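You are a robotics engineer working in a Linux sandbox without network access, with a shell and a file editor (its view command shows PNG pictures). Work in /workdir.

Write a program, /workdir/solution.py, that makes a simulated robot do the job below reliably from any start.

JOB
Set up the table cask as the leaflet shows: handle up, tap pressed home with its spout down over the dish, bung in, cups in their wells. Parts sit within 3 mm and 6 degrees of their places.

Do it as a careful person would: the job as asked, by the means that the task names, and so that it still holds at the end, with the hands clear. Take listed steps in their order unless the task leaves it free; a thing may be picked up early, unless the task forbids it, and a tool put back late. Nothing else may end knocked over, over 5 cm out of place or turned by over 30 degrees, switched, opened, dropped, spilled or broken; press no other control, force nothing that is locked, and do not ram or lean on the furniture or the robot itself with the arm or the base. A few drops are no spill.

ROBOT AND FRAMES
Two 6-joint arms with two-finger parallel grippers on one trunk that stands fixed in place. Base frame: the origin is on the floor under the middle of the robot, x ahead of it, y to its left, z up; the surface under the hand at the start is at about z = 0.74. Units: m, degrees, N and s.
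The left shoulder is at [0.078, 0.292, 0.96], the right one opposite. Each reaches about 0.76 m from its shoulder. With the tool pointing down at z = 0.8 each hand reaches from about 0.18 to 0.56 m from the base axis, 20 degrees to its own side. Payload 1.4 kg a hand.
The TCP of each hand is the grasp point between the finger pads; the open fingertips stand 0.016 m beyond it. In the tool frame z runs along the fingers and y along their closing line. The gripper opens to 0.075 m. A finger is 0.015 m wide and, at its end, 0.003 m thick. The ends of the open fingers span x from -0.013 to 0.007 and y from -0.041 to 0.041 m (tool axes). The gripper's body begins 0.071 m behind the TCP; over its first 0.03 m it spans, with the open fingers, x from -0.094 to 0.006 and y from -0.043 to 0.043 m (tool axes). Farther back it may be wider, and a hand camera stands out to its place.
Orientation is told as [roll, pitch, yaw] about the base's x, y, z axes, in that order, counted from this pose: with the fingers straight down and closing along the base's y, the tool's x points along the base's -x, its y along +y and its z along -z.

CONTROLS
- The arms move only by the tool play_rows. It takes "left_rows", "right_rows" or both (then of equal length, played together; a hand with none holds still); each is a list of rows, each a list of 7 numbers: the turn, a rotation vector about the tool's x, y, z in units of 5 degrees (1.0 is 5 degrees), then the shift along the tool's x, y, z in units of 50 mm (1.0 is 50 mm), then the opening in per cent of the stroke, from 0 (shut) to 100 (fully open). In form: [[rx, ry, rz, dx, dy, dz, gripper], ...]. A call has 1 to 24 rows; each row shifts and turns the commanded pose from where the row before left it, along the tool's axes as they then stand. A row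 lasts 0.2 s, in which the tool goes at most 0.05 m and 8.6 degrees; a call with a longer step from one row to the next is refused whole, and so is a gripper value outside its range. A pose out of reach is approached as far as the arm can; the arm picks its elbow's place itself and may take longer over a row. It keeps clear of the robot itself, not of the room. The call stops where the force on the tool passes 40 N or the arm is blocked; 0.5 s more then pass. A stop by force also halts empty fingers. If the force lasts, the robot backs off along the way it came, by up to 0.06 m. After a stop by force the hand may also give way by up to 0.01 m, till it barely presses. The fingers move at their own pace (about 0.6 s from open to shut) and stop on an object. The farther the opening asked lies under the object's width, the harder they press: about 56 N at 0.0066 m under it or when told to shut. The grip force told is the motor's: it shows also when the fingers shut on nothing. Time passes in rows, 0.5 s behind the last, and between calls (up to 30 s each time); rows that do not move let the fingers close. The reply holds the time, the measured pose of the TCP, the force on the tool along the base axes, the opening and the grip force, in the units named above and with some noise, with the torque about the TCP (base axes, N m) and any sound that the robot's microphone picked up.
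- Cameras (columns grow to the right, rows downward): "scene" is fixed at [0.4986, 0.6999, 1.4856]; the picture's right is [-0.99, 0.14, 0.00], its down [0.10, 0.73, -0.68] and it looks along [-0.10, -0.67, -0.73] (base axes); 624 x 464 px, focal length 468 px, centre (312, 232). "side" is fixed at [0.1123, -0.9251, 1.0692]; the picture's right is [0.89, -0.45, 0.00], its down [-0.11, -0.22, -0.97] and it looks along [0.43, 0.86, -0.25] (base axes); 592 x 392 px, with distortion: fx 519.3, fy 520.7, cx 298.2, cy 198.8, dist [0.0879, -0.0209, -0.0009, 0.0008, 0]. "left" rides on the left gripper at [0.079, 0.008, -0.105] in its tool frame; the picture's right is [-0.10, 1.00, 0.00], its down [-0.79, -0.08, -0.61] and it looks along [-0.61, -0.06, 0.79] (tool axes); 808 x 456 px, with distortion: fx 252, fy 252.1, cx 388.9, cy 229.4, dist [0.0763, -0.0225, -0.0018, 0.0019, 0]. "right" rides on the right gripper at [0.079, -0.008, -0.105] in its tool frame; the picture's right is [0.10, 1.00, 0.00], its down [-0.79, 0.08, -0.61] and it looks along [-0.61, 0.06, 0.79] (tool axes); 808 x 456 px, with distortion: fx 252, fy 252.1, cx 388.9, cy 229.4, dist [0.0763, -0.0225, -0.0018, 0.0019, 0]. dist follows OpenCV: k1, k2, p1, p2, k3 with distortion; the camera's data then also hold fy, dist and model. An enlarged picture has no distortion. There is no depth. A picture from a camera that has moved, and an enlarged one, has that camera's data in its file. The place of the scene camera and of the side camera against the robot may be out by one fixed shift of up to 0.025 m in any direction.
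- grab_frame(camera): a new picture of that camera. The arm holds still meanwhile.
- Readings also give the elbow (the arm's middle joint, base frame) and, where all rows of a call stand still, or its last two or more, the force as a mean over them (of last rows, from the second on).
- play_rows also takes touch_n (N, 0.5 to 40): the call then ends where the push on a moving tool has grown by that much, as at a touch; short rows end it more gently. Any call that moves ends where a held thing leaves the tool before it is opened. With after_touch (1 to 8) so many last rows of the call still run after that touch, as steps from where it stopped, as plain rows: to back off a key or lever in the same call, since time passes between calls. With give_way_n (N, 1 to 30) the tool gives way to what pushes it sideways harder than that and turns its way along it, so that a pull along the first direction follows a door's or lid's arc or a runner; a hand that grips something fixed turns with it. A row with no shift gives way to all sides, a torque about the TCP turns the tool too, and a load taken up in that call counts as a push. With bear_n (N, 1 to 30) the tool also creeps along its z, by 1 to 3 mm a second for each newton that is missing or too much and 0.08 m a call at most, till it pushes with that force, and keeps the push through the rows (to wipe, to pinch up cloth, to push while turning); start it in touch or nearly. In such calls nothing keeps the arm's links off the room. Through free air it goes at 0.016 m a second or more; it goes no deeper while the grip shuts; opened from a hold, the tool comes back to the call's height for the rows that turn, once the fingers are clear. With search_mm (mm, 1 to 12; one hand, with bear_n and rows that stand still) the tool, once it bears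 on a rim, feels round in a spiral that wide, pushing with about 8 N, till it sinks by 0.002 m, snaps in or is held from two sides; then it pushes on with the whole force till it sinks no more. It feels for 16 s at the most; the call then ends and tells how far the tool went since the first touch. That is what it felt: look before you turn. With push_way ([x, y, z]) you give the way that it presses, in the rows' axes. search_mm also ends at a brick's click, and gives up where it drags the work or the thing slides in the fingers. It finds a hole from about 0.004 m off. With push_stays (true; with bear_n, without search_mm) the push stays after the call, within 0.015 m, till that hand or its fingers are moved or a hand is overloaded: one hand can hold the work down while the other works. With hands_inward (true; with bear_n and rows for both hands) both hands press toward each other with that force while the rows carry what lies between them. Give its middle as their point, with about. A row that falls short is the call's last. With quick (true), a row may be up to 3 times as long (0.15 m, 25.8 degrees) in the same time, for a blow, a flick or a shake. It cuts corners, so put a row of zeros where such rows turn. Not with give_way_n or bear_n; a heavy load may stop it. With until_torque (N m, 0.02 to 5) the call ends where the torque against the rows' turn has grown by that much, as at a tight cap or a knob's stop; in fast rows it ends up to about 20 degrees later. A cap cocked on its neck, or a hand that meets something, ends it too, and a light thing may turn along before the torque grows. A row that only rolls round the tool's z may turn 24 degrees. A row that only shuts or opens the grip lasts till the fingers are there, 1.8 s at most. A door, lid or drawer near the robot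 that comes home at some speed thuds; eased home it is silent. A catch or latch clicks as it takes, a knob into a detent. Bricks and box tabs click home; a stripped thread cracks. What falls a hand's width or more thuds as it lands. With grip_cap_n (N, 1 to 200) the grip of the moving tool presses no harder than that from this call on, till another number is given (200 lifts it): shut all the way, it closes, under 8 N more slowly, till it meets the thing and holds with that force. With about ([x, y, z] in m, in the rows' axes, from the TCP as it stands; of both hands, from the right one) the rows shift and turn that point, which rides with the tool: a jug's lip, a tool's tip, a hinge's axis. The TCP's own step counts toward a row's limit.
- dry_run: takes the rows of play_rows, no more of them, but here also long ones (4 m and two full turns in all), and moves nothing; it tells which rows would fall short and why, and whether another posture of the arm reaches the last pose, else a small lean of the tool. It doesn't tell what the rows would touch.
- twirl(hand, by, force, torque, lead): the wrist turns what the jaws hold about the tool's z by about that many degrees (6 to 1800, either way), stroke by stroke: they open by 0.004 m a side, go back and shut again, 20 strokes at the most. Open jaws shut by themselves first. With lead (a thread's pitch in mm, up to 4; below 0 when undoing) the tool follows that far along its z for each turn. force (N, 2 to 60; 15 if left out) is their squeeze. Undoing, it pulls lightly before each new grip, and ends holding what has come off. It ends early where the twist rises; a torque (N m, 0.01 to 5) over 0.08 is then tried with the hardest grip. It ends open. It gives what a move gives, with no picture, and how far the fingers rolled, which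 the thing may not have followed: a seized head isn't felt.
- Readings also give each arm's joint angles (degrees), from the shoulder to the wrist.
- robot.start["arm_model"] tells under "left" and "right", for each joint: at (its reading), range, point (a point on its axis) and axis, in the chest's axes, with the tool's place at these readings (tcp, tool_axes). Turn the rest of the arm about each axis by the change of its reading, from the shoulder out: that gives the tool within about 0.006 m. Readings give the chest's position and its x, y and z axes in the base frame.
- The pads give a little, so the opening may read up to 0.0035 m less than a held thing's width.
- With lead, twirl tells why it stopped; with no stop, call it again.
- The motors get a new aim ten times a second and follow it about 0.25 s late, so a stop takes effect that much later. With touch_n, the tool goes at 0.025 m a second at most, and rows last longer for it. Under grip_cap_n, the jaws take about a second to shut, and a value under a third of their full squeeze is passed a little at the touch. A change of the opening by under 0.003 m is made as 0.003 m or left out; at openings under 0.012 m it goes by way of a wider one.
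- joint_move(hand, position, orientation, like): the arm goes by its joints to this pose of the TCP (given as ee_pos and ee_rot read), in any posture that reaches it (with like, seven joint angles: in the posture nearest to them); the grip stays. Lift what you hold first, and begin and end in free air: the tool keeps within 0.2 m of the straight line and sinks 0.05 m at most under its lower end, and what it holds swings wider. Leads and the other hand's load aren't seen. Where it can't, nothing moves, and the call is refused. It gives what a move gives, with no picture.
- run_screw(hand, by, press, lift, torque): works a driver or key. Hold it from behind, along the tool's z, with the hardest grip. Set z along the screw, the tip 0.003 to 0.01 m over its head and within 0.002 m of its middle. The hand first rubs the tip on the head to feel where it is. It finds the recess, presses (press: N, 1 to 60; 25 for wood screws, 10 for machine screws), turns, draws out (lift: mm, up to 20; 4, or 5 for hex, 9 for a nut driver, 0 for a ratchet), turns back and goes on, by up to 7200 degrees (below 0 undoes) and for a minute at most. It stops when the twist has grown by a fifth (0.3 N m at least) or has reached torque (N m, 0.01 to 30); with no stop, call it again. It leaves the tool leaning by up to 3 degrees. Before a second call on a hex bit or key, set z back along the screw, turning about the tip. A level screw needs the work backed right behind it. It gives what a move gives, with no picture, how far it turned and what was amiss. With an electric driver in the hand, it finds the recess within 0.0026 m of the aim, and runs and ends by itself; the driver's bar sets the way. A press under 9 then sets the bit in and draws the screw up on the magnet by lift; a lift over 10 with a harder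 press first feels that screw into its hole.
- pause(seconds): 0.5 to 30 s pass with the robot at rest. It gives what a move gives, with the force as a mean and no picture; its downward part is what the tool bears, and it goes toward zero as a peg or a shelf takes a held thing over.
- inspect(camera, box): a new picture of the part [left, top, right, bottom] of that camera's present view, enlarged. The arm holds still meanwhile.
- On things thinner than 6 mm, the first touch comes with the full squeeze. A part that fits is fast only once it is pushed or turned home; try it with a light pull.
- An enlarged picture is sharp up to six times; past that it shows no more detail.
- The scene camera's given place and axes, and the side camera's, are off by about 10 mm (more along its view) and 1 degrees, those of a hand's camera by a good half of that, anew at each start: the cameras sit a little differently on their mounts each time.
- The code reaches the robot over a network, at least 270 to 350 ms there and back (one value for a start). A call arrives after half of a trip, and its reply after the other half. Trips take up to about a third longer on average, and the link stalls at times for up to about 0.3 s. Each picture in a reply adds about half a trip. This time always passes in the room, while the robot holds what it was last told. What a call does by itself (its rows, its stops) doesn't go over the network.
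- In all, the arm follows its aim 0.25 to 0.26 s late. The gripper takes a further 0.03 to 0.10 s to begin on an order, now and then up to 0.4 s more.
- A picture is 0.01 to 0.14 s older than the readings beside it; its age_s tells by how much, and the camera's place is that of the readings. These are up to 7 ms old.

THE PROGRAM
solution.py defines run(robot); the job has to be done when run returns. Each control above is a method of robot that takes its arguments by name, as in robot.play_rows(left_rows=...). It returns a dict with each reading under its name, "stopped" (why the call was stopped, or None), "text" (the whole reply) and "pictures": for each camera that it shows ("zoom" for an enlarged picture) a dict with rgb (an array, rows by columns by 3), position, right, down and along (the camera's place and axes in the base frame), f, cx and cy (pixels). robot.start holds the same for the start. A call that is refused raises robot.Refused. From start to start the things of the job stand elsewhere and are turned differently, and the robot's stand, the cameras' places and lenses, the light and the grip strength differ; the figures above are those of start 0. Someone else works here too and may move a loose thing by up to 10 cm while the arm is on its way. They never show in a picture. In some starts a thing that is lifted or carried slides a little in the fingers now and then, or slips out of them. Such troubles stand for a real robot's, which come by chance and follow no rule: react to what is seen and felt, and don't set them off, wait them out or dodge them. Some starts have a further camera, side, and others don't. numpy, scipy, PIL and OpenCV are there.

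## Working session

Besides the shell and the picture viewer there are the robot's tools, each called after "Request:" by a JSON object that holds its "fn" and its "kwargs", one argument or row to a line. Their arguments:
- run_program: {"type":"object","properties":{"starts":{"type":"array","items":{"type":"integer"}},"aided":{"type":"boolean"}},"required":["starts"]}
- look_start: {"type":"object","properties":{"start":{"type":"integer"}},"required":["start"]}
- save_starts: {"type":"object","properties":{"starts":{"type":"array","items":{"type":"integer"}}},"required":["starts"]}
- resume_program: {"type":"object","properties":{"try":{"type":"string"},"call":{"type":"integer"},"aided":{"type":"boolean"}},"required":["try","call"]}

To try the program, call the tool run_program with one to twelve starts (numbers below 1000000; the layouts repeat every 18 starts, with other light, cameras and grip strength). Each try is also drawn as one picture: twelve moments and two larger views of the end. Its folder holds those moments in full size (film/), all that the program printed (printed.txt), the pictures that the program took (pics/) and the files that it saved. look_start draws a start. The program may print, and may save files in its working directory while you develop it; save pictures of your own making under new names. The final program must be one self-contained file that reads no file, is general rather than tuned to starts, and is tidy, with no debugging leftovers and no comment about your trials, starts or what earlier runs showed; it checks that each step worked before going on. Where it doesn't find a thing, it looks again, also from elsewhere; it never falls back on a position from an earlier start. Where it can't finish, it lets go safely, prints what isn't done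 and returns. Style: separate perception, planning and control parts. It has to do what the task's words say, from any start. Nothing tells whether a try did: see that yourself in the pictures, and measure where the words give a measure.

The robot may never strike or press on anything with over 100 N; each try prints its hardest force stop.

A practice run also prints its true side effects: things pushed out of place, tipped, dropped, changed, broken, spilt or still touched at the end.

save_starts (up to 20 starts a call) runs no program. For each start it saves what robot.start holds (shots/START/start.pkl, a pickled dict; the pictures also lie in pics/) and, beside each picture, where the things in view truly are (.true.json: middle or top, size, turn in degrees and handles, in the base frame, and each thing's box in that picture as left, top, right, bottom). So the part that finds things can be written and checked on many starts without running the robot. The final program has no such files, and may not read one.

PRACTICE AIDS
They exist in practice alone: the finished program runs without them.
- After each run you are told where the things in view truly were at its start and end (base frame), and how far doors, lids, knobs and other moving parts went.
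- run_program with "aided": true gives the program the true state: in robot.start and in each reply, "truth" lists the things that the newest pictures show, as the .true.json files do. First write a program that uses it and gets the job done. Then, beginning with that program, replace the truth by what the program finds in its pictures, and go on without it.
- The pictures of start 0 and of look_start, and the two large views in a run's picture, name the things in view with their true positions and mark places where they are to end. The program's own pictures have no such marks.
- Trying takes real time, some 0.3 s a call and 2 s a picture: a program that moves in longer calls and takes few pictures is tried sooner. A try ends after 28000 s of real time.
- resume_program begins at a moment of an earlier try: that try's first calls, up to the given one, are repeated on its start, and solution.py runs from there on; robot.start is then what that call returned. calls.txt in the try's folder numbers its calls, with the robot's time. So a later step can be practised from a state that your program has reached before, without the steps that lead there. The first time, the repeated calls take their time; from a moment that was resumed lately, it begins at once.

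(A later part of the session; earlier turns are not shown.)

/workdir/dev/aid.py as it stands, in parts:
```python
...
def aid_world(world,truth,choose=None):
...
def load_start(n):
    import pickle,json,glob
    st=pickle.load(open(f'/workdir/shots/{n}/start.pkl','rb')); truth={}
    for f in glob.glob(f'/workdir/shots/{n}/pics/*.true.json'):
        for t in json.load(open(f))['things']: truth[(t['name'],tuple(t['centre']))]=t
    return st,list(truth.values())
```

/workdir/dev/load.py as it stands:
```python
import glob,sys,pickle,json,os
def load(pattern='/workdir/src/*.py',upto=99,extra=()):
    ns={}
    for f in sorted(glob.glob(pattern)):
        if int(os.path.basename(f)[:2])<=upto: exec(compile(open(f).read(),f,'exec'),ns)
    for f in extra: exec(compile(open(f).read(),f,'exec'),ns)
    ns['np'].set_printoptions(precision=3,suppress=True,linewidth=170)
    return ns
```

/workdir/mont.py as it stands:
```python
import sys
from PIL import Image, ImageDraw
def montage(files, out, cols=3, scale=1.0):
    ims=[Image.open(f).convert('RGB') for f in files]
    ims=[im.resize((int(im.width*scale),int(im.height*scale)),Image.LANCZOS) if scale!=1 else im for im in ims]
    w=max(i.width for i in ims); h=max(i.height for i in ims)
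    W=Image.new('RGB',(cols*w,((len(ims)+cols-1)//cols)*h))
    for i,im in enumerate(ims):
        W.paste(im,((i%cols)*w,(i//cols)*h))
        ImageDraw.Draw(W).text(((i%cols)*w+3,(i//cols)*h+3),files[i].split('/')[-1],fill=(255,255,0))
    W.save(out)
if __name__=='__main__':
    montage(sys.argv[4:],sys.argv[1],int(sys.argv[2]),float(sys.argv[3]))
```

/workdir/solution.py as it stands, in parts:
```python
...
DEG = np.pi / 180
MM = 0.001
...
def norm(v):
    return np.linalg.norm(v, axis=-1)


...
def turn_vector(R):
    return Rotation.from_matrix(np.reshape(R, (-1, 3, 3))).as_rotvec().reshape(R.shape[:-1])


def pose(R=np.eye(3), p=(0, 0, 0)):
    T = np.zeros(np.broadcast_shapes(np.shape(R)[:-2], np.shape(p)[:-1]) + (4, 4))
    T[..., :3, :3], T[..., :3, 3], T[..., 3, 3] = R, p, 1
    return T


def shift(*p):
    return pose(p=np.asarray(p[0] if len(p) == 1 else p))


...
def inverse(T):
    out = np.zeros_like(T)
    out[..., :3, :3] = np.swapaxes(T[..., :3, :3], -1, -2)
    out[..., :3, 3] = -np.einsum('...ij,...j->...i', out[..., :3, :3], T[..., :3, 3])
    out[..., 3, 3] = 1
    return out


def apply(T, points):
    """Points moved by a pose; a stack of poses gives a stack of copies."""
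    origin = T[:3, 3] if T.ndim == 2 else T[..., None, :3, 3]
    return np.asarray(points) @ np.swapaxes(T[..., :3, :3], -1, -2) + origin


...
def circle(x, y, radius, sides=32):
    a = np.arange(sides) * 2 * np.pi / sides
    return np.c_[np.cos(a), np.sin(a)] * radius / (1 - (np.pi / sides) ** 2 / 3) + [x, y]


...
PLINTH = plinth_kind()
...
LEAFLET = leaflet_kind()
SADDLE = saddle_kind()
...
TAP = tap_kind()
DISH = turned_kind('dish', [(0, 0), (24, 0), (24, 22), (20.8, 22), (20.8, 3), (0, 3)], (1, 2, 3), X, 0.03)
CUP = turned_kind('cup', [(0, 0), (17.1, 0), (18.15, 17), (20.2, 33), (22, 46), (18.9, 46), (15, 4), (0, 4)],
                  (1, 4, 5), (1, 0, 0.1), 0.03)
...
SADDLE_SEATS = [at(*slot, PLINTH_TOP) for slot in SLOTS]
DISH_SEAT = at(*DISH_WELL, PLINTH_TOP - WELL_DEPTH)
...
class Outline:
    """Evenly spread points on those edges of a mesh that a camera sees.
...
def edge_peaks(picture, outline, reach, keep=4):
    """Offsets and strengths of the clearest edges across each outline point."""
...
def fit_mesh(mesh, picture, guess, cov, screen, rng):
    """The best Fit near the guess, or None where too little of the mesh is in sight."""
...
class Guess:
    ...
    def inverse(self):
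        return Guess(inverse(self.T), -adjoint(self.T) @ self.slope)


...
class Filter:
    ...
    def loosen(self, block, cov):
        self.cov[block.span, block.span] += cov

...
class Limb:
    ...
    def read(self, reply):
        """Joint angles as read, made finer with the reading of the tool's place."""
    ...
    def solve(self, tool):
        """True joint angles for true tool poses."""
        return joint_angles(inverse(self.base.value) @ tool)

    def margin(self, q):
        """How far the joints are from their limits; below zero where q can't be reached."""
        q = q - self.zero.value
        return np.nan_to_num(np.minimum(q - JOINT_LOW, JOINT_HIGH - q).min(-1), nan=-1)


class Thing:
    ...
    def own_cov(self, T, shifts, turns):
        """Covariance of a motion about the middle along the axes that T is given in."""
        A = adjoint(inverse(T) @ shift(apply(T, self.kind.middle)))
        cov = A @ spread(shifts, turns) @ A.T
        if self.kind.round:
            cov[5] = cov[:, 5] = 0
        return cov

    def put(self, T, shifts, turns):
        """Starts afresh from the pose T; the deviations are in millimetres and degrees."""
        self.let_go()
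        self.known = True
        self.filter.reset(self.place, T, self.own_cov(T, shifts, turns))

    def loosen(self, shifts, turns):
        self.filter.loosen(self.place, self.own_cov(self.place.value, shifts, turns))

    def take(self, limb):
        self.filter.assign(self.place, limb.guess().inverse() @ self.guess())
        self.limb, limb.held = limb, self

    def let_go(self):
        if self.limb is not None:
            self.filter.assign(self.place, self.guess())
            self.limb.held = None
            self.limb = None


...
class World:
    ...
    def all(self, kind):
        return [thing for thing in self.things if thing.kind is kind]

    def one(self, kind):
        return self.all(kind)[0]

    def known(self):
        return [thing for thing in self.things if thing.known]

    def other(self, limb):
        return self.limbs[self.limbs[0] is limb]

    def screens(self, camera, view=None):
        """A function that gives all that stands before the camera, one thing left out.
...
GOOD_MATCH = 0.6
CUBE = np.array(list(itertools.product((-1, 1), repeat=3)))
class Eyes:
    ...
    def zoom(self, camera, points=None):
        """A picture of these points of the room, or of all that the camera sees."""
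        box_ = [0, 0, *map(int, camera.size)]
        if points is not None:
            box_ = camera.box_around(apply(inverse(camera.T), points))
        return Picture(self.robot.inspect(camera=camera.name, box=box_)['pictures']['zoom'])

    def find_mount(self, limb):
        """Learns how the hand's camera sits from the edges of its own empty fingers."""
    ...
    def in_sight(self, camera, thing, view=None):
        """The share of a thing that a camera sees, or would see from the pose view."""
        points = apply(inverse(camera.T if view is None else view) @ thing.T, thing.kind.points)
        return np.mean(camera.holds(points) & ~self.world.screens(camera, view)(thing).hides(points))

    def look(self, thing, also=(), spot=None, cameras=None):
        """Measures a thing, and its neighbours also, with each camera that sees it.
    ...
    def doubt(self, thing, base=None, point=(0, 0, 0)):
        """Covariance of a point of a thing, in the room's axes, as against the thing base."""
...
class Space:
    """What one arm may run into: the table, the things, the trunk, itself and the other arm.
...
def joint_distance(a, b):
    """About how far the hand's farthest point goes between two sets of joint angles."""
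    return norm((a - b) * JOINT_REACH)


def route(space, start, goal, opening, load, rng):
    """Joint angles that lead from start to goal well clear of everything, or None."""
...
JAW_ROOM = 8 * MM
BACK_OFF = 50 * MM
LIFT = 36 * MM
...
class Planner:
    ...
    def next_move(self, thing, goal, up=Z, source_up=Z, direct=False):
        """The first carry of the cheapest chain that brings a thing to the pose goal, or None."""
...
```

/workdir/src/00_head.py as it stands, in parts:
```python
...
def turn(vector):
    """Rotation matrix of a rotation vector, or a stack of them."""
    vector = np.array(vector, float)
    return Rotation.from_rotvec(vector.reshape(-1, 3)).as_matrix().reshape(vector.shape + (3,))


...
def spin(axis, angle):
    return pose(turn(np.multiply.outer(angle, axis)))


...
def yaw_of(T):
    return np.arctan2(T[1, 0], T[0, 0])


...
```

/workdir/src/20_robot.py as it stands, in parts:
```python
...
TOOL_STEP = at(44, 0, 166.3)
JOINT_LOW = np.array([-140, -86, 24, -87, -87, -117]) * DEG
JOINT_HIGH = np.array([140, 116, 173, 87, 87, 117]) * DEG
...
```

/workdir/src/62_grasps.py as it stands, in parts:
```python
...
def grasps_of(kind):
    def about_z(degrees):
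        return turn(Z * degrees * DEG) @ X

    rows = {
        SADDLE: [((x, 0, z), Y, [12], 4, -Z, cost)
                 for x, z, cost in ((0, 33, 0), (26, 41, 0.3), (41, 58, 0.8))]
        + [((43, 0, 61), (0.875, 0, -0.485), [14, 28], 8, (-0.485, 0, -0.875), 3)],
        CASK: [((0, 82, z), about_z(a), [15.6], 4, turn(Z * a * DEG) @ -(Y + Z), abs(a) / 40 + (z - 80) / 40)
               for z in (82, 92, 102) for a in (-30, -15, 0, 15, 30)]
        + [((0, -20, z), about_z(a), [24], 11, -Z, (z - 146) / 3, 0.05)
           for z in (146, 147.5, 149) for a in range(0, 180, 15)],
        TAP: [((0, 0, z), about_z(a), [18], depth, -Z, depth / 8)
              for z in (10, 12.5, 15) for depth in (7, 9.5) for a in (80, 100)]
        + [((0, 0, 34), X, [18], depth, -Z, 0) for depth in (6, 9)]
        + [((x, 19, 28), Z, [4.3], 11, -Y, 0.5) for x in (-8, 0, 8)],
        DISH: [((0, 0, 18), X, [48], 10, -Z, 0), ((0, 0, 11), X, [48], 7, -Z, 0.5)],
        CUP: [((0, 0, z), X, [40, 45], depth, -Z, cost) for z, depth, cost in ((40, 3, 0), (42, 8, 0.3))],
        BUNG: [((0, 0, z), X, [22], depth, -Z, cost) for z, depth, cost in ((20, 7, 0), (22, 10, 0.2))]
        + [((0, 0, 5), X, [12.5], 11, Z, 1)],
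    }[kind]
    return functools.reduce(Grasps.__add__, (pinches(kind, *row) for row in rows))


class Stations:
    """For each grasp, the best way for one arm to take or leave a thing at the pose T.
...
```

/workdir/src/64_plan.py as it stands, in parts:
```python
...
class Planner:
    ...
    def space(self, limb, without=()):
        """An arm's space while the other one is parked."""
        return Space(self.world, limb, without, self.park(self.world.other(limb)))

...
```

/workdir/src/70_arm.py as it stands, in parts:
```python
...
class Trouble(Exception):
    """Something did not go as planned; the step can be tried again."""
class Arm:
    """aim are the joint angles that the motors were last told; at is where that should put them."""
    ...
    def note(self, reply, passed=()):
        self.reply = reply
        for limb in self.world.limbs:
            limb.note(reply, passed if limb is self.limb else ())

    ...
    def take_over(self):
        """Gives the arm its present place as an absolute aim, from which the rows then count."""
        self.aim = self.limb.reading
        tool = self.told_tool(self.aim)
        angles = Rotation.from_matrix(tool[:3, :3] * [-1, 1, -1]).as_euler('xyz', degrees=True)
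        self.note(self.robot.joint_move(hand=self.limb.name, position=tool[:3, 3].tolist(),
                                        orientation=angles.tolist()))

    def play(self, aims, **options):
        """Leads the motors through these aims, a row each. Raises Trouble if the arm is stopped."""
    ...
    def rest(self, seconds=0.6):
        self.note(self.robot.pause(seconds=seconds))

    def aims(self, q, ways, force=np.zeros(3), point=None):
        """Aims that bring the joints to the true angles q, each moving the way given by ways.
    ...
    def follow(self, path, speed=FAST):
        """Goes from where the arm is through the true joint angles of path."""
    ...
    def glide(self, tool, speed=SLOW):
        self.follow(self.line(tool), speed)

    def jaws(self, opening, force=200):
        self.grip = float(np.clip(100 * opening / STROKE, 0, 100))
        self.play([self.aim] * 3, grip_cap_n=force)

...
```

```bash
cd /workdir
cat > src/74_hands.py <<'E'


# ======================================================================================
# Control: taking, carrying and leaving things
# ======================================================================================

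GRIP_FORCES = {CUP: 25, DISH: 25}


class Hands:
    def __init__(self, robot, world, eyes, planner):
        self.world, self.eyes, self.planner = world, eyes, planner
        self.arms = {limb: Arm(robot, world, limb) for limb in world.limbs}

    def travel(self, limb, q):
        held = limb.held
        load = apply(held.place.value, held.kind.points) if held else None
        path = None
        if limb.margin(q) > -1 * DEG:
            path = route(Space(self.world, limb), limb.q, q, limb.opening, load, self.planner.rng)
        if path is None:
            raise Trouble('no way there')
        self.arms[limb].follow(path[1:])

    def park(self, limb):
        q = self.planner.park(limb)
        if joint_distance(limb.q, q) > 30 * MM:
            self.travel(limb, q)

    def see(self, thing, **options):
        if max(self.eyes.look(thing, **options), default=0) < GOOD_MATCH:
            raise Trouble(f'the {thing.kind.name} is not where it was')

    def pick(self, thing, move, up):
        limb, giver = move.limb, thing.limb
        arm = self.arms[limb]

        def tool(back):
            return shift(move.take_way * back) @ thing.T @ move.grasp

        if not giver:
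            self.park(self.world.other(limb))
        arm.jaws(move.opening)
        self.travel(limb, limb.solve(tool(BACK_OFF)))
        arm.rest()
        self.see(thing)
        arm.glide(tool(0.4 * BACK_OFF))
        arm.rest()
        self.see(thing, cameras=[self.world.hand_cameras[limb]])
        arm.glide(tool(0))
        arm.settle(tool(0))
        arm.jaws(0, GRIP_FORCES.get(thing.kind, 200))
        arm.rest()
        if abs(limb.opening + 1.5 * MM - move.width) > 4 * MM:
            raise Trouble(f'the jaws missed the {thing.kind.name}')
        if giver:
            up = giver.tool[:3, 2]
            self.arms[giver].jaws(giver.opening + 2 * JAW_ROOM + 2 * MM)
        thing.let_go()
        thing.take(limb)
        thing.loosen((1, 2, 1), 3)
        arm.glide(shift(up * LIFT) @ limb.tool)
        if giver:
            self.park(giver)
        arm.rest()
        self.see(thing)

    def release(self, limb, way):
        arm, thing = self.arms[limb], limb.held
        opening = limb.opening + 2 * JAW_ROOM + 2 * MM
        thing.let_go()
        arm.jaws(opening)
        thing.loosen(1, 2)
        arm.glide(shift(way * BACK_OFF) @ limb.tool)
        arm.rest()

    def put_down(self, thing, move):
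        limb = thing.limb
        arm = self.arms[limb]

        def tool(height):
            return shift(Z * height) @ move.goal @ inverse(thing.place.value)

        self.travel(limb, limb.solve(tool(0 if move.in_air else LIFT)))
        arm.rest()
        self.see(thing)
        if not move.in_air:
            arm.glide(tool(-3 * MM))
            arm.rest()
            self.release(limb, move.leave_way)
E
cat >> src/70_arm.py <<'E'

    def settle(self, tool, point=np.zeros(3), tolerance=1 * MM, tries=4):
        """Brings a point of the hand to where it would be with the tool at this pose."""
        limb = self.limb
        for _ in range(tries):
            self.rest()
            miss = apply(tool, point) - apply(limb.tool, point)
            if norm(miss) < tolerance:
                return
            steps = limb.solve(tool) - limb.q
            ways = np.where(abs(steps) > 0.15 * DEG, np.sign(steps), 0)
            self.play([self.aims(limb.q + steps * abs(ways), ways)])
E
cat > build.py <<'E'
"""python build.py [extra files...]: writes solution.py from src/ and the extras."""
import glob,sys
parts=[open(f).read().strip('\n') for f in sorted(glob.glob('/workdir/src/*.py'))+sys.argv[1:]]
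open('/workdir/solution.py','w').write('\n\n\n'.join(parts)+'\n')
E
cat > dev/x0.py <<'E'
import pickle,time
from PIL import Image
class Rig:
    def __init__(s,robot):
        s.robot=robot; s.w=w=World(robot.start); s.eyes=Eyes(robot,w); s.P=Planner(w); s.H=Hands(robot,w,s.eyes,s.P); s.n=0
        s.truth=None
        def choose(thing,G,t):
            thing.put(G[0],1,1); cam=w.fixed_cameras[0]; s.eyes.look(w.one(PLINTH),cameras=w.fixed_cameras)
            best=None
            for cam in w.fixed_cameras:
                if s.eyes.in_sight(cam,thing)<0.5: continue
                pic=s.eyes.zoom(cam,thing.middle+CUBE*0.04); C=inverse(cam.T)
                for g in G:
                    f=fit_mesh(thing.kind.mesh,pic,C@g,thing.own_cov(g,3,(2,2,6)),None,s.eyes.rng)
                    if f and (best is None or f.merit>best[0]): best=(f.merit,f.match,g)
            print('chose',best and best[:2]); return best[2] if best else G[0]
        aid_world(w,robot.start['truth'],choose)
        for th in w.all(TAP): th.loosen(2,(2,2,6))
        old=s.eyes.measure
        def measure(camera,picture,wanted=()):
            m=old(camera,picture,wanted); s.n+=1
            print(f'   [{s.n}] {camera.name}',' '.join(f'{t.kind.name}:{v:.2f}' for t,v in m.items()))
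            if s.draw: s.save(camera,picture)
            return m
        s.eyes.measure=measure; s.draw=True
    def save(s,camera,picture):
        im=np.ascontiguousarray(picture.rgb.copy()); scr=s.w.screens(camera); C=inverse(camera.T)
        for th in s.w.known():
            o=Outline(th.kind.mesh,C@th.T,picture,scr(th),300)
            if len(o)==0: continue
            off,st=edge_peaks(picture,o,3); good=(st*np.exp(-0.5*off**2)).max(1)>0.15
            for u,g in zip(o.pixels,good): cv2.circle(im,tuple(np.round(u*16).astype(int)),12,(0,255,0) if g else (255,0,255),-1,cv2.LINE_AA,4)
        Image.fromarray(im).save(f'v{s.n:03d}.jpg',quality=88)
    def begin(s):
        w=s.w
        for limb in w.limbs:
            print('mount',limb.name,s.eyes.find_mount(limb)); s.H.arms[limb].take_over()
        s.eyes.look(w.one(PLINTH))
        for limb in w.limbs: s.H.park(limb)
        for th in w.known():
            if th.kind is not LEAFLET: s.eyes.look(th,cameras=w.fixed_cameras[:1])
    def tw(s,A,B):
        "B against A, room axes, mm and deg"
        return np.r_[(B[:3,3]-A[:3,3])/MM,turn_vector(B[:3,:3]@A[:3,:3].T)/DEG].round(1)
E
cat > dev/x1.py <<'E'
def run(robot):
    R=Rig(robot); w,H,P=R.w,R.H,R.P; R.begin(); pl=w.one(PLINTH)
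    far=lambda T:-norm(T[:2,3])
    jobs=list(zip(sorted(w.all(SADDLE),key=lambda t:-far(t.T)),sorted(SADDLE_SEATS,key=lambda s:far(pl.T@s))))+[(w.one(DISH),DISH_SEAT)]
    for th,seat in jobs:
        m=P.next_move(th,pl.T@seat); print(th.kind.name,m.limb.name,m.final,m.cost,m.width)
        H.pick(th,m,Z); limb=m.limb; arm=H.arms[limb]
        print('width',limb.opening,'in hand vs plan',R.tw(inverse(m.grasp),th.place.value))
        m=P.next_move(th,pl.T@seat,direct=True); local=inverse(pl.T)@m.goal
        tool=lambda h: shift(Z*h)@pl.T@local@inverse(th.place.value)
        err=lambda tag: print(tag,R.tw(pl.T@local,th.T),'sd',np.sqrt(np.diag(R.eyes.doubt(th,pl)))/MM)
        H.travel(limb,limb.solve(tool(LIFT))); arm.rest(); err('arrived'); H.see(th,spot=(pl.T@seat)[:3,3]); err('seen')
        arm.glide(tool(0.016)); arm.rest(); err('hover'); H.see(th,spot=(pl.T@seat)[:3,3]); err('seen')
        for k in range(4): arm.settle(tool(0.016),th.place.value[:3,3],tries=1); arm.rest(); err('settle')
        H.see(th,spot=(pl.T@seat)[:3,3]); err('seen')
        arm.glide(tool(0.006),0.02); arm.rest(); err('down')
        arm.glide(tool(-0.003),0.02); arm.rest(); err('down'); R.eyes.look(th); err('seen')
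        if (inverse(pl.T@local)@th.T)[2,3]>0.004:
            T=limb.tool; arm.note(robot.play_rows(**{limb.name+'_rows':[[0,0,0,0,0,0,0]]*3},bear_n=8,search_mm=5,push_way=(T[:3,:3].T@-Z).tolist())); print(arm.reply['text'][:50],arm.reply['stopped'],arm.reply['text'].split('\n')[-2:]); err('search')
            arm.take_over(); th.loosen(1,2); R.eyes.look(th); err('seen')
        H.release(limb,m.leave_way); R.eyes.look(th); err('released')
E
python build.py dev/aid.py dev/x0.py dev/x1.py && python -c "import ast;ast.parse(open('/workdir/solution.py').read())"
```

```text
(no output)
```

Request:
{"fn": "run_program", "kwargs": {
  "starts": [2],
  "aided": true
}}

```text
start 2: the program crashed; ended at 73 s after 50 calls; force stops 0; side effects: none; picture: runs/010_start2/film.png
truly, at the start (base frame, m): cask plinth middle [0.475, -0.004, 0.752], turned -89.0 degrees; cask saddle middle [0.613, 0.218, 0.789], turned -91.0 degrees; cask saddle middle [0.672, 0.216, 0.789], turned -91.0 degrees; table cask middle [0.576, -0.275, 0.816], turned 95.0 degrees; wooden bung middle [0.53, 0.199, 0.754], turned -88.0 degrees; drip dish middle [0.591, 0.381, 0.751], turned -110.0 degrees; tasting cup middle [0.31, -0.344, 0.763], turned 157.0 degrees; tasting cup middle [0.569, -0.394, 0.763], turned -133.0 degrees; tasting cup middle [0.396, -0.329, 0.763], turned -109.0 degrees; tasting cup middle [0.414, -0.24, 0.763], turned -106.0 degrees; brass tap middle [0.483, 0.415, 0.749], turned 22.0 degrees; tap block middle [0.45, 0.23, 0.75], turned -90.0 degrees; saddle rack middle [0.643, 0.217, 0.748], turned -91.0 degrees
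truly, at the end (base frame, m): cask plinth middle [0.475, -0.004, 0.752], turned -89.0 degrees; cask saddle middle [0.612, 0.191, 0.789], turned -83.0 degrees; cask saddle middle [0.672, 0.197, 0.789], turned -83.0 degrees; table cask middle [0.576, -0.275, 0.816], turned 95.0 degrees; wooden bung middle [0.53, 0.199, 0.754], turned -88.0 degrees; drip dish middle [0.591, 0.381, 0.751], turned -110.0 degrees; tasting cup middle [0.31, -0.344, 0.763], turned 157.0 degrees; tasting cup middle [0.569, -0.394, 0.763], turned -133.0 degrees; tasting cup middle [0.396, -0.329, 0.763], turned -109.0 degrees; tasting cup middle [0.414, -0.24, 0.763], turned -106.0 degrees; brass tap middle [0.483, 0.415, 0.749], turned 22.0 degrees; saddle rack middle [0.642, 0.195, 0.748], turned -84.0 degrees; tap block middle [0.45, 0.23, 0.75], turned -90.0 degrees; leaflet middle [0.799, -0.075, 0.873], turned -90.0 degrees; bottle cap piece middle [1.04, 0.24, 0.743], turned 0.0 degrees
chose (0.7072129874664513, 0.8994082840236687)
mount left True
mount right True
   [1] scene plinth:0.96 cask:0.95
   [2] side plinth:0.97 cask:1.00
   [3] left plinth:1.00 cask:0.93 saddle:0.94
   [4] right plinth:0.98 cask:0.95 saddle:0.93 saddle:0.91
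   [5] scene plinth:0.95 cask:0.98
   [6] scene plinth:0.90 cask:0.97
   [7] scene saddle rack:0.99 saddle:0.97 saddle:0.95
   [8] scene plinth:0.99 tap block:0.93
   [9] scene saddle:0.94 saddle:0.96
   [10] scene saddle:0.95 saddle:0.96
   [11] scene saddle:0.96 saddle:0.96 dish:0.91
   [12] scene saddle:0.94 tap:0.91
   [13] scene plinth:0.95 saddle:0.97 bung:0.97
   [14] scene cup:0.97
   [15] scene cup:0.95
   [16] scene cup:0.97
   [17] scene cask:0.90 cup:0.97
saddle left True 5.760738211218975 0.023
   [18] scene saddle:0.94 saddle:0.96
   [19] side saddle:0.97 saddle:0.96
   [20] left saddle:0.98 saddle:0.91
   [21] left saddle:0.96 saddle:0.89
Traceback (most recent call last):
  File "solution.py", line 1862, in run
    H.pick(th,m,Z); limb=m.limb; arm=H.arms[limb]
    ~~~~~~^^^^^^^^
  File "solution.py", line 1751, in pick
    arm.glide(shift(up * LIFT) @ limb.tool)
    ~~~~~~~~~^^^^^^^^^^^^^^^^^^^^^^^^^^^^^^
  File "solution.py", line 1673, in glide
    self.follow(self.line(tool), speed)
    ~~~~~~~~~~~^^^^^^^^^^^^^^^^^^^^^^^^
  File "solution.py", line 1660, in follow
    self.play(self.aims(q[1:], np.array(ways)) + ahead)
    ~~~~~~~~~^^^^^^^^^^^^^^^^^^^^^^^^^^^^^^^^^^^^^^^^^^
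  File "solution.py", line 1624, in play
    raise Trouble(reply['stopped'])
<run_path>.Trouble: stopped in row 6 (left hand): the held thing left the tool; the commanded pose is now the measured one
```

```bash
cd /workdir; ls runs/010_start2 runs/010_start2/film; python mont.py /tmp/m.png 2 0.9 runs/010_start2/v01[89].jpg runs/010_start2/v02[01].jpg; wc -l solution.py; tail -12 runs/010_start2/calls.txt
```

```text
runs/010_start2:
calls.txt
film
film.png
pics
printed.txt
solution.py
v001.jpg
v002.jpg
v003.jpg
v004.jpg
v005.jpg
v006.jpg
v007.jpg
v008.jpg
v009.jpg
v010.jpg
v011.jpg
v012.jpg
v013.jpg
v014.jpg
v015.jpg
v016.jpg
v017.jpg
v018.jpg
v019.jpg
v020.jpg
v021.jpg

runs/010_start2/film:
00_0s.png
01_5s.png
02_11s.png
03_29s.png
04_34s.png
05_40s.png
06_45s.png
07_50s.png
08_58s.png
09_68s.png
10_73s.png
11_73s.png
1876 solution.py
39 57.5 s play_rows
40 59.0 s pause
41 60.1 s play_rows
42 61.6 s pause
43 62.6 s play_rows
44 64.1 s pause
45 65.2 s play_rows
46 66.7 s pause
47 67.8 s play_rows
48 69.5 s play_rows
49 70.9 s pause
50 73.2 s play_rows
```

View /tmp/m.png

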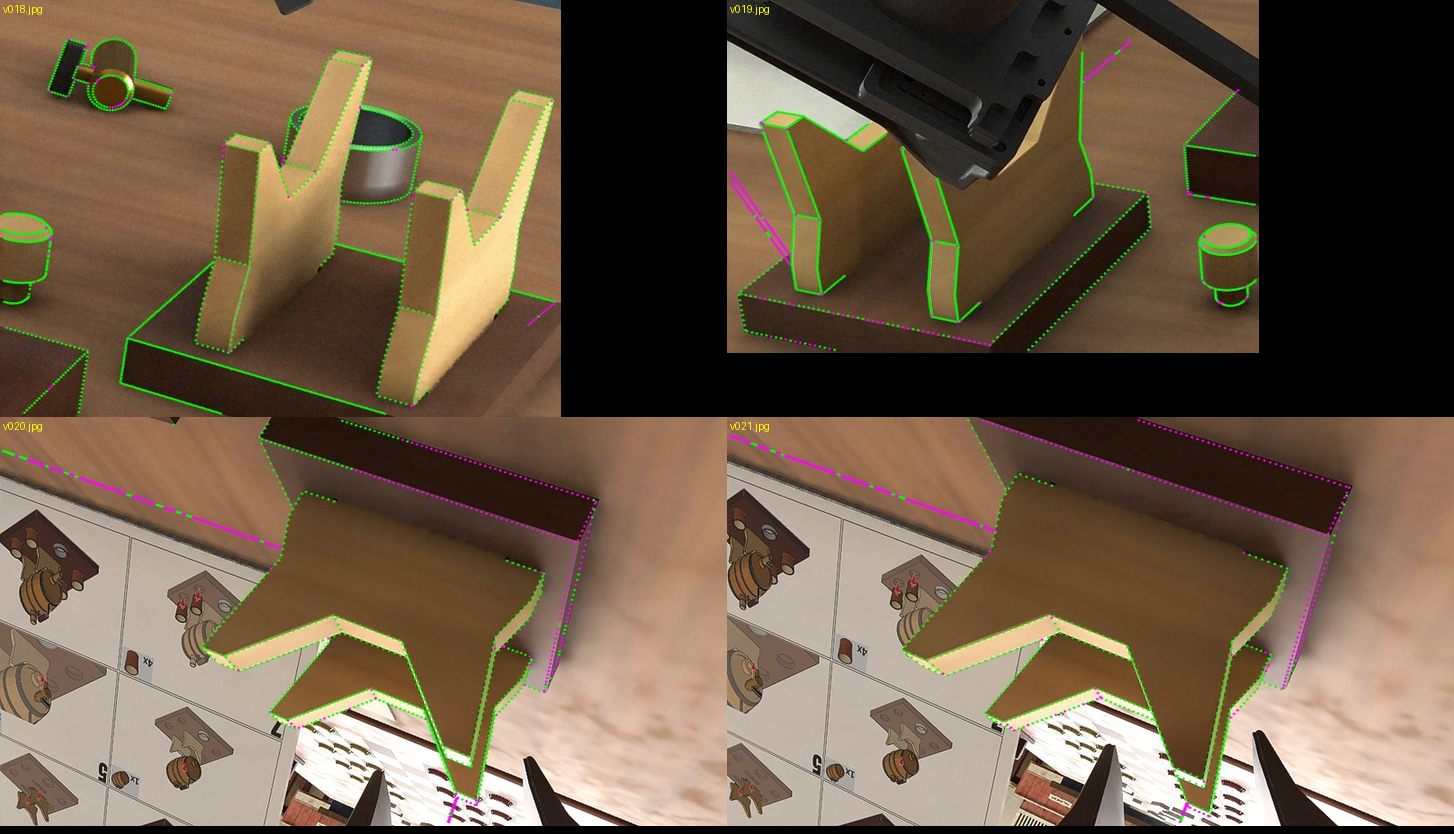

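View /workdir/runs/010_start2/film.png

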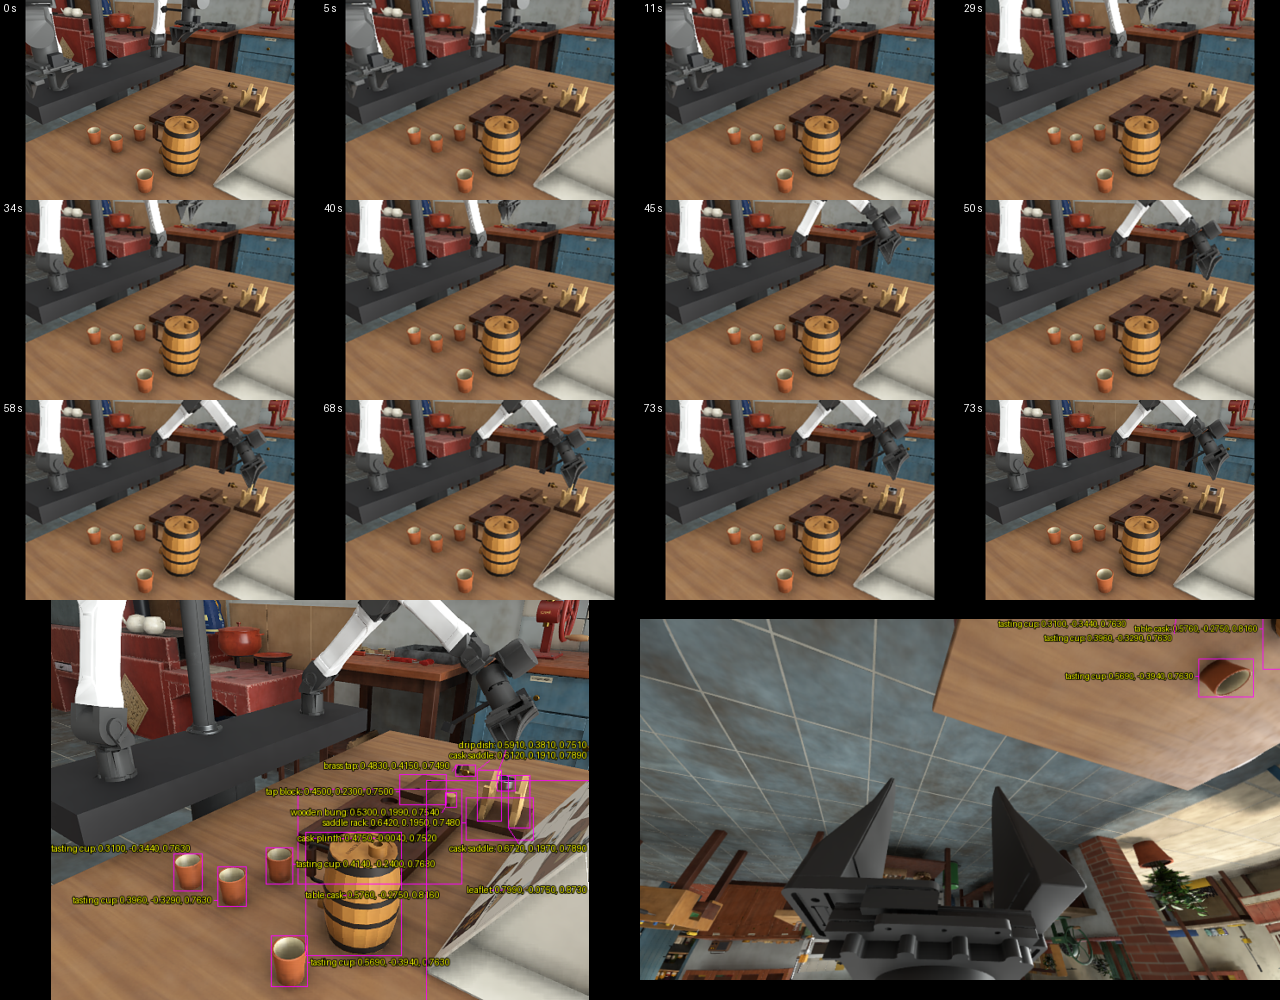

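```bash
cd /workdir && python - <<'E'
p='src/62_grasps.py'; s=open(p).read()
s=s.replace("""        SADDLE: [((x, 0, z), Y, [12], 4, -Z, cost)
                 for x, z, cost in ((0, 33, 0), (26, 41, 0.3), (41, 58, 0.8))]
        + [((43, 0, 61), (0.875, 0, -0.485), [14, 28], 8, (-0.485, 0, -0.875), 3)],""","""        SADDLE: [((x, 0, z), Y, [12], depth, -Z, cost) for x, z, depth, cost in (
            (0, 33, 4, 0), (26, 41, 4, 0.3), (41, 58, 4, 0.8), (45, 65, 9, 1.5))],""")
open(p,'w').write(s)
E
sed -i 's/JOINT_LOW = np.array(\[-140, -86, 24,/JOINT_LOW = np.array([-140, -86, 19,/' src/20_robot.py
cat > /tmp/t2.py <<'E'
import sys,time; sys.path.insert(0,'/workdir/dev')
from load import *
globals().update(load(extra=['/workdir/dev/aid.py']))
rng=np.random.default_rng(1); g=grasps_of(SADDLE)
for n in range(18):
    st,tr=load_start(n); w=World(st); aid_world(w,tr,lambda th,G,t:G[0]); P=Planner(w); pl=w.one(PLINTH).T; w.one(LEAFLET).known=False
    S=sorted(w.all(SADDLE),key=lambda t:norm(t.T[:2,3])); out=f'{n:2}'
    for T in [s.T for s in S]+[pl@s for s in SADDLE_SEATS]:
        out+=f' | {T[0,3]:.3f},{T[1,3]:6.3f},{yaw_of(T)/DEG:4.0f}'
        for l in w.limbs:
            sp=P.space(l,S); need='--'
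            for th in (0,4,8,12,16,20,25):
                c=min(Stations(sp,SADDLE,T@shift(0,0,.04)@spin(X,s*th*DEG)@shift(0,0,-.04),g).costs.min() for s in ((1,-1) if th else (1,)))
                if np.isfinite(c): need=f'{th:2}'; break
            out+=f' {l.name[0]}{need}'
    print(out)
E
OMP_NUM_THREADS=1 python /tmp/t2.py
```

```text
 0 | 0.578, 0.169, -83 l 0 r16 | 0.637, 0.176, -83 l 4 r-- | 0.577,-0.040, -90 l 0 r 0 | 0.493,-0.040, -90 l 0 r 0
 1 | 0.555, 0.277, -93 l 0 r20 | 0.615, 0.274, -93 l 8 r-- | 0.583, 0.062, -88 l 0 r 0 | 0.499, 0.059, -88 l 0 r 0
 2 | 0.613, 0.218, -91 l 8 r20 | 0.672, 0.216, -91 l20 r-- | 0.552,-0.003, -89 l 0 r 0 | 0.468,-0.004, -89 l 0 r 0
 3 | 0.528, 0.230, -83 l 0 r12 | 0.588, 0.238, -83 l 0 r-- | 0.633,-0.052, -87 l 4 r12 | 0.549,-0.056, -87 l 0 r 0
 4 | 0.546, 0.322, -88 l 0 r-- | 0.606, 0.324, -88 l 8 r-- | 0.552, 0.114, -88 l 0 r 0 | 0.468, 0.111, -88 l 0 r 0
 5 | 0.559, 0.093, -79 l 0 r 8 | 0.618, 0.104, -79 l 0 r25 | 0.601,-0.156, -95 l12 r 0 | 0.517,-0.148, -95 l 0 r 0
 6 | 0.595, 0.380, -90 l 4 r-- | 0.655, 0.380, -90 l16 r-- | 0.647, 0.160, -93 l16 r20 | 0.563, 0.164, -93 l 0 r 0
 7 | 0.578, 0.303, -92 l 0 r-- | 0.638, 0.301, -92 l12 r-- | 0.481, 0.011,-177 l 0 r 0 | 0.477, 0.095,-177 l 0 r 0
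 8 | 0.532, 0.185, -89 l 0 r 0 | 0.592, 0.186, -89 l 0 r16 | 0.556,-0.046, -88 l 0 r 0 | 0.472,-0.049, -88 l 0 r 0
 9 | 0.547, 0.296, -91 l 0 r25 | 0.607, 0.296, -91 l 8 r-- | 0.577, 0.060, -90 l 0 r 0 | 0.493, 0.060, -90 l 0 r 0
10 | 0.535, 0.316, -83 l 0 r-- | 0.594, 0.323, -83 l 4 r-- | 0.535, 0.035,-175 l 0 r 0 | 0.527, 0.119,-175 l 0 r 0
11 | 0.534, 0.401, -85 l 0 r-- | 0.593, 0.406, -85 l 4 r-- | 0.451, 0.106,-180 l 0 r 0 | 0.451, 0.190,-180 l 0 r 0
12 | 0.551, 0.355,-112 l 0 r-- | 0.607, 0.333,-112 l 0 r-- | 0.593, 0.082, -97 l 8 r 0 | 0.510, 0.092, -97 l 0 r 0
13 | 0.545, 0.230, -90 l 0 r 8 | 0.605, 0.230, -90 l 4 r-- | 0.580, 0.009, -94 l 0 r 0 | 0.496, 0.014, -94 l 0 r 0
14 | 0.529, 0.318, -96 l 0 r25 | 0.589, 0.312, -96 l 0 r-- | 0.542, 0.157,  -1 l 0 r 0 | 0.541, 0.073,  -1 l 0 r 0
15 | 0.527, 0.167, -88 l 0 r 0 | 0.587, 0.169, -88 l 0 r12 | 0.423,-0.101, 179 l 0 r 0 | 0.424,-0.017, 179 l 0 r 0
16 | 0.580, 0.358, -97 l 0 r-- | 0.640, 0.350, -97 l12 r-- | 0.528, 0.109, -94 l 0 r 0 | 0.444, 0.114, -94 l 0 r 0
17 | 0.541, 0.270, -95 l 0 r12 | 0.600, 0.265, -95 l 4 r-- | 0.486, 0.124,  -7 l 0 r 0 | 0.476, 0.041,  -7 l 0 r 0
```

```bash
cd /workdir && python - <<'E'
p='src/62_grasps.py'; s=open(p).read()
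s=s.replace("""(45, 65, 9, 1.5))],""","""(45, 65, 9, 1.5))]
        + [((x, 0, top - 2 - abs(a) / 10), turn(X * a * DEG) @ Y, [12, 14 + abs(a) / 10], 12, -Z,
            3 + abs(a) / 3 + x / 20) for x, top in ((0, 43.8), (48, 73.7)) for a in (-23, -16, -9, 9, 16, 23)],""")
open(p,'w').write(s)
p='src/74_hands.py'; s=open(p).read()
s=s.replace("GRIP_FORCES = {CUP: 25, DISH: 25}","GRIP_FORCES = {CUP: 25, DISH: 25, SADDLE: 8}")
open(p,'w').write(s)
p='dev/x1.py'; s=open(p).read()
s=s.replace("""        m=P.next_move(th,pl.T@seat,direct=True);""","""        print('skew',np.arcsin(m.grasp[2,1])/DEG,'contact',m.grasp[:3,3]/MM)
        if th.kind is SADDLE:
          for f in (20,200):
            arm.jaws(0,f); arm.rest(); th.loosen(2,5); H.see(th); print(f,'width',limb.opening,arm.reply[limb.name+'_gripper_force'],'in hand vs plan',R.tw(inverse(m.grasp),th.place.value))
        m=P.next_move(th,pl.T@seat,direct=True);""")
open(p,'w').write(s)
p='dev/x0.py'; s=open(p).read()
s=s.replace("""            print(f'   [{s.n}] {camera.name}',' '.join(f'{t.kind.name}:{v:.2f}' for t,v in m.items()))""","""            if s.loud or any(v<0.75 for v in m.values()): print(f'   [{s.n}] {camera.name}',' '.join(f'{t.kind.name}:{v:.2f}' for t,v in m.items()))""").replace("s.draw=True","s.draw=True; s.loud=False")
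open(p,'w').write(s)
p='dev/x1.py'; s=open(p).read()
s=s.replace("err=lambda tag: print(tag,","err=lambda tag: print(R.n,tag,")
open(p,'w').write(s)
E
python build.py dev/aid.py dev/x0.py dev/x1.py
```

```text
(no output)
```

Request:
{"fn": "run_program", "kwargs": {
  "starts": [2,8],
  "aided": true
}}

```text
start 2: the program crashed; ended at 38 s after 28 calls; force stops 0; side effects: none; picture: runs/011_start2/film.png
truly, at the start (base frame, m): cask plinth middle [0.475, -0.004, 0.752], turned -89.0 degrees; cask saddle middle [0.613, 0.218, 0.789], turned -91.0 degrees; cask saddle middle [0.672, 0.216, 0.789], turned -91.0 degrees; table cask middle [0.576, -0.275, 0.816], turned 95.0 degrees; wooden bung middle [0.53, 0.199, 0.754], turned -88.0 degrees; drip dish middle [0.591, 0.381, 0.751], turned -110.0 degrees; tasting cup middle [0.31, -0.344, 0.763], turned 157.0 degrees; tasting cup middle [0.569, -0.394, 0.763], turned -133.0 degrees; tasting cup middle [0.396, -0.329, 0.763], turned -109.0 degrees; tasting cup middle [0.414, -0.24, 0.763], turned -106.0 degrees; brass tap middle [0.483, 0.415, 0.749], turned 22.0 degrees; tap block middle [0.45, 0.23, 0.75], turned -90.0 degrees; saddle rack middle [0.643, 0.217, 0.748], turned -91.0 degrees
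truly, at the end (base frame, m): cask plinth middle [0.475, -0.004, 0.752], turned -89.0 degrees; cask saddle middle [0.613, 0.218, 0.789], turned -91.0 degrees; cask saddle middle [0.672, 0.216, 0.789], turned -91.0 degrees; table cask middle [0.576, -0.275, 0.816], turned 95.0 degrees; wooden bung middle [0.53, 0.199, 0.754], turned -88.0 degrees; drip dish middle [0.591, 0.381, 0.751], turned -110.0 degrees; tasting cup middle [0.31, -0.344, 0.763], turned 157.0 degrees; tasting cup middle [0.569, -0.394, 0.763], turned -133.0 degrees; tasting cup middle [0.396, -0.329, 0.763], turned -109.0 degrees; tasting cup middle [0.414, -0.24, 0.763], turned -106.0 degrees; brass tap middle [0.483, 0.415, 0.749], turned 22.0 degrees
chose (0.7075337316051818, 0.8994082840236687)
mount left True
mount right True
Traceback (most recent call last):
  File "solution.py", line 1862, in run
    m=P.next_move(th,pl.T@seat); print(th.kind.name,m.limb.name,m.final,m.cost,m.width)
                                                    ^^^^^^
AttributeError: 'NoneType' object has no attribute 'limb'

start 8: the program crashed; ended at 155 s after 106 calls; force stops 0; side effects: none; picture: runs/011_start8/film.png
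truly, at the start (base frame, m): cask plinth middle [0.479, -0.049, 0.752], turned -88.0 degrees; cask saddle middle [0.532, 0.185, 0.789], turned -89.0 degrees; cask saddle middle [0.592, 0.186, 0.789], turned -89.0 degrees; table cask middle [0.596, -0.266, 0.816], turned -100.0 degrees; wooden bung middle [0.385, 0.118, 0.754], turned -160.0 degrees; drip dish middle [0.376, 0.321, 0.751], turned -23.0 degrees; tasting cup middle [0.398, -0.375, 0.763], turned 139.0 degrees; tasting cup middle [0.658, -0.394, 0.763], turned 53.0 degrees; tasting cup middle [0.483, -0.379, 0.763], turned -13.0 degrees; tasting cup middle [0.478, -0.229, 0.763], turned 176.0 degrees; brass tap middle [0.662, 0.023, 0.749], turned -90.0 degrees; tap block middle [0.45, 0.18, 0.75], turned -90.0 degrees; saddle rack middle [0.562, 0.186, 0.748], turned -89.0 degrees
truly, at the end (base frame, m): cask plinth middle [0.479, -0.049, 0.752], turned -88.0 degrees; cask saddle middle [0.556, -0.051, 0.802], turned -89.0 degrees; cask saddle middle [0.592, 0.186, 0.789], turned -90.0 degrees; table cask middle [0.596, -0.266, 0.816], turned -100.0 degrees; wooden bung middle [0.385, 0.118, 0.754], turned -160.0 degrees; drip dish middle [0.376, 0.321, 0.751], turned -23.0 degrees; tasting cup middle [0.398, -0.375, 0.763], turned 139.0 degrees; tasting cup middle [0.658, -0.394, 0.763], turned 53.0 degrees; tasting cup middle [0.483, -0.379, 0.763], turned -13.0 degrees; tasting cup middle [0.478, -0.229, 0.763], turned 176.0 degrees; brass tap middle [0.662, 0.023, 0.749], turned -90.0 degrees; saddle rack middle [0.562, 0.186, 0.748], turned -90.0 degrees; tap block middle [0.45, 0.18, 0.75], turned -90.0 degrees; leaflet middle [0.809, -0.04, 0.873], turned -90.0 degrees
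chose (0.596876533329593, 0.9101123595505618)
mount left True
mount right True
saddle left True 6.124092906099157 0.012
width 0.0119 in hand vs plan [-1.9 -0.1 -0.8 -0.  -0.1 -0. ]
skew -5.471952702862238e-15 contact [-31.121   0.     41.12 ]
20 width 0.0117 20.8 in hand vs plan [-2.  -0.1 -0.7  0.  -0.1 -0. ]
200 width 0.0114 52.8 in hand vs plan [-2.1 -0.1 -0.7  0.  -0.1 -0.1]
30 arrived [-0.3 -2.6 36.9 -0.4 -0.1 -0.1] sd [1.517 1.196 0.968]
33 seen [-5.4 -1.6 36.7 -0.7 -0.1 -0.3] sd [0.098 0.141 0.123]
33 hover [-6.   2.6 11.7  0.5  1.5  0. ] sd [0.711 0.86  0.422]
36 seen [-7.   5.3 12.   0.5  1.7  0.2] sd [0.085 0.131 0.107]
36 settle [ 4.5 -5.3 19.  -0.5 -1.  -0.3] sd [0.751 0.898 0.491]
36 settle [ 7.2 -1.9 18.9 -0.5 -1.   0.1] sd [0.863 1.021 0.547]
36 settle [ 5.9 -1.5 17.9 -0.4 -0.8  0.1] sd [0.898 1.05  0.579]
36 settle [ 5.2 -1.3 18.3 -0.4 -0.8  0.1] sd [0.918 1.062 0.615]
39 seen [ 5.1  2.1 17.5 -0.4 -0.7  0.3] sd [0.083 0.13  0.108]
39 down [-1.4 -3.5 14.1 -0.1 -0.4 -0. ] sd [0.618 0.752 0.414]
39 down [-2.7 -3.8  7.7 -1.  -0.  -0.5] sd [0.781 0.95  0.499]
42 seen [ 0.6 -3.7  9.7 -1.2 -0.5 -0.3] sd [0.079 0.126 0.102]
t: 143.5
left_ee_pos: [0.5715, -0.0166, 0.7979]
le None ['chest position: [-0.0002, 0.0, 0.9599]', 'chest axes: [[1.0, 0.0, 0.0003], [0.0, 1.0, -0.0001], [-0.0003, 0.0001, 1.0]]']
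42 search [ 0.3 -8.   5.  -8.3  1.8 -1.6] sd [0.604 0.633 0.527]
45 seen [ 0.1 -8.7  7.1 -7.5  2.6 -1.1] sd [0.097 0.139 0.121]
48 released [-0.2 -8.4  6.9 -7.4 -0.2 -0.9] sd [0.097 0.14  0.12 ]
Traceback (most recent call last):
  File "solution.py", line 1862, in run
    m=P.next_move(th,pl.T@seat); print(th.kind.name,m.limb.name,m.final,m.cost,m.width)
                                                    ^^^^^^
AttributeError: 'NoneType' object has no attribute 'limb'
```

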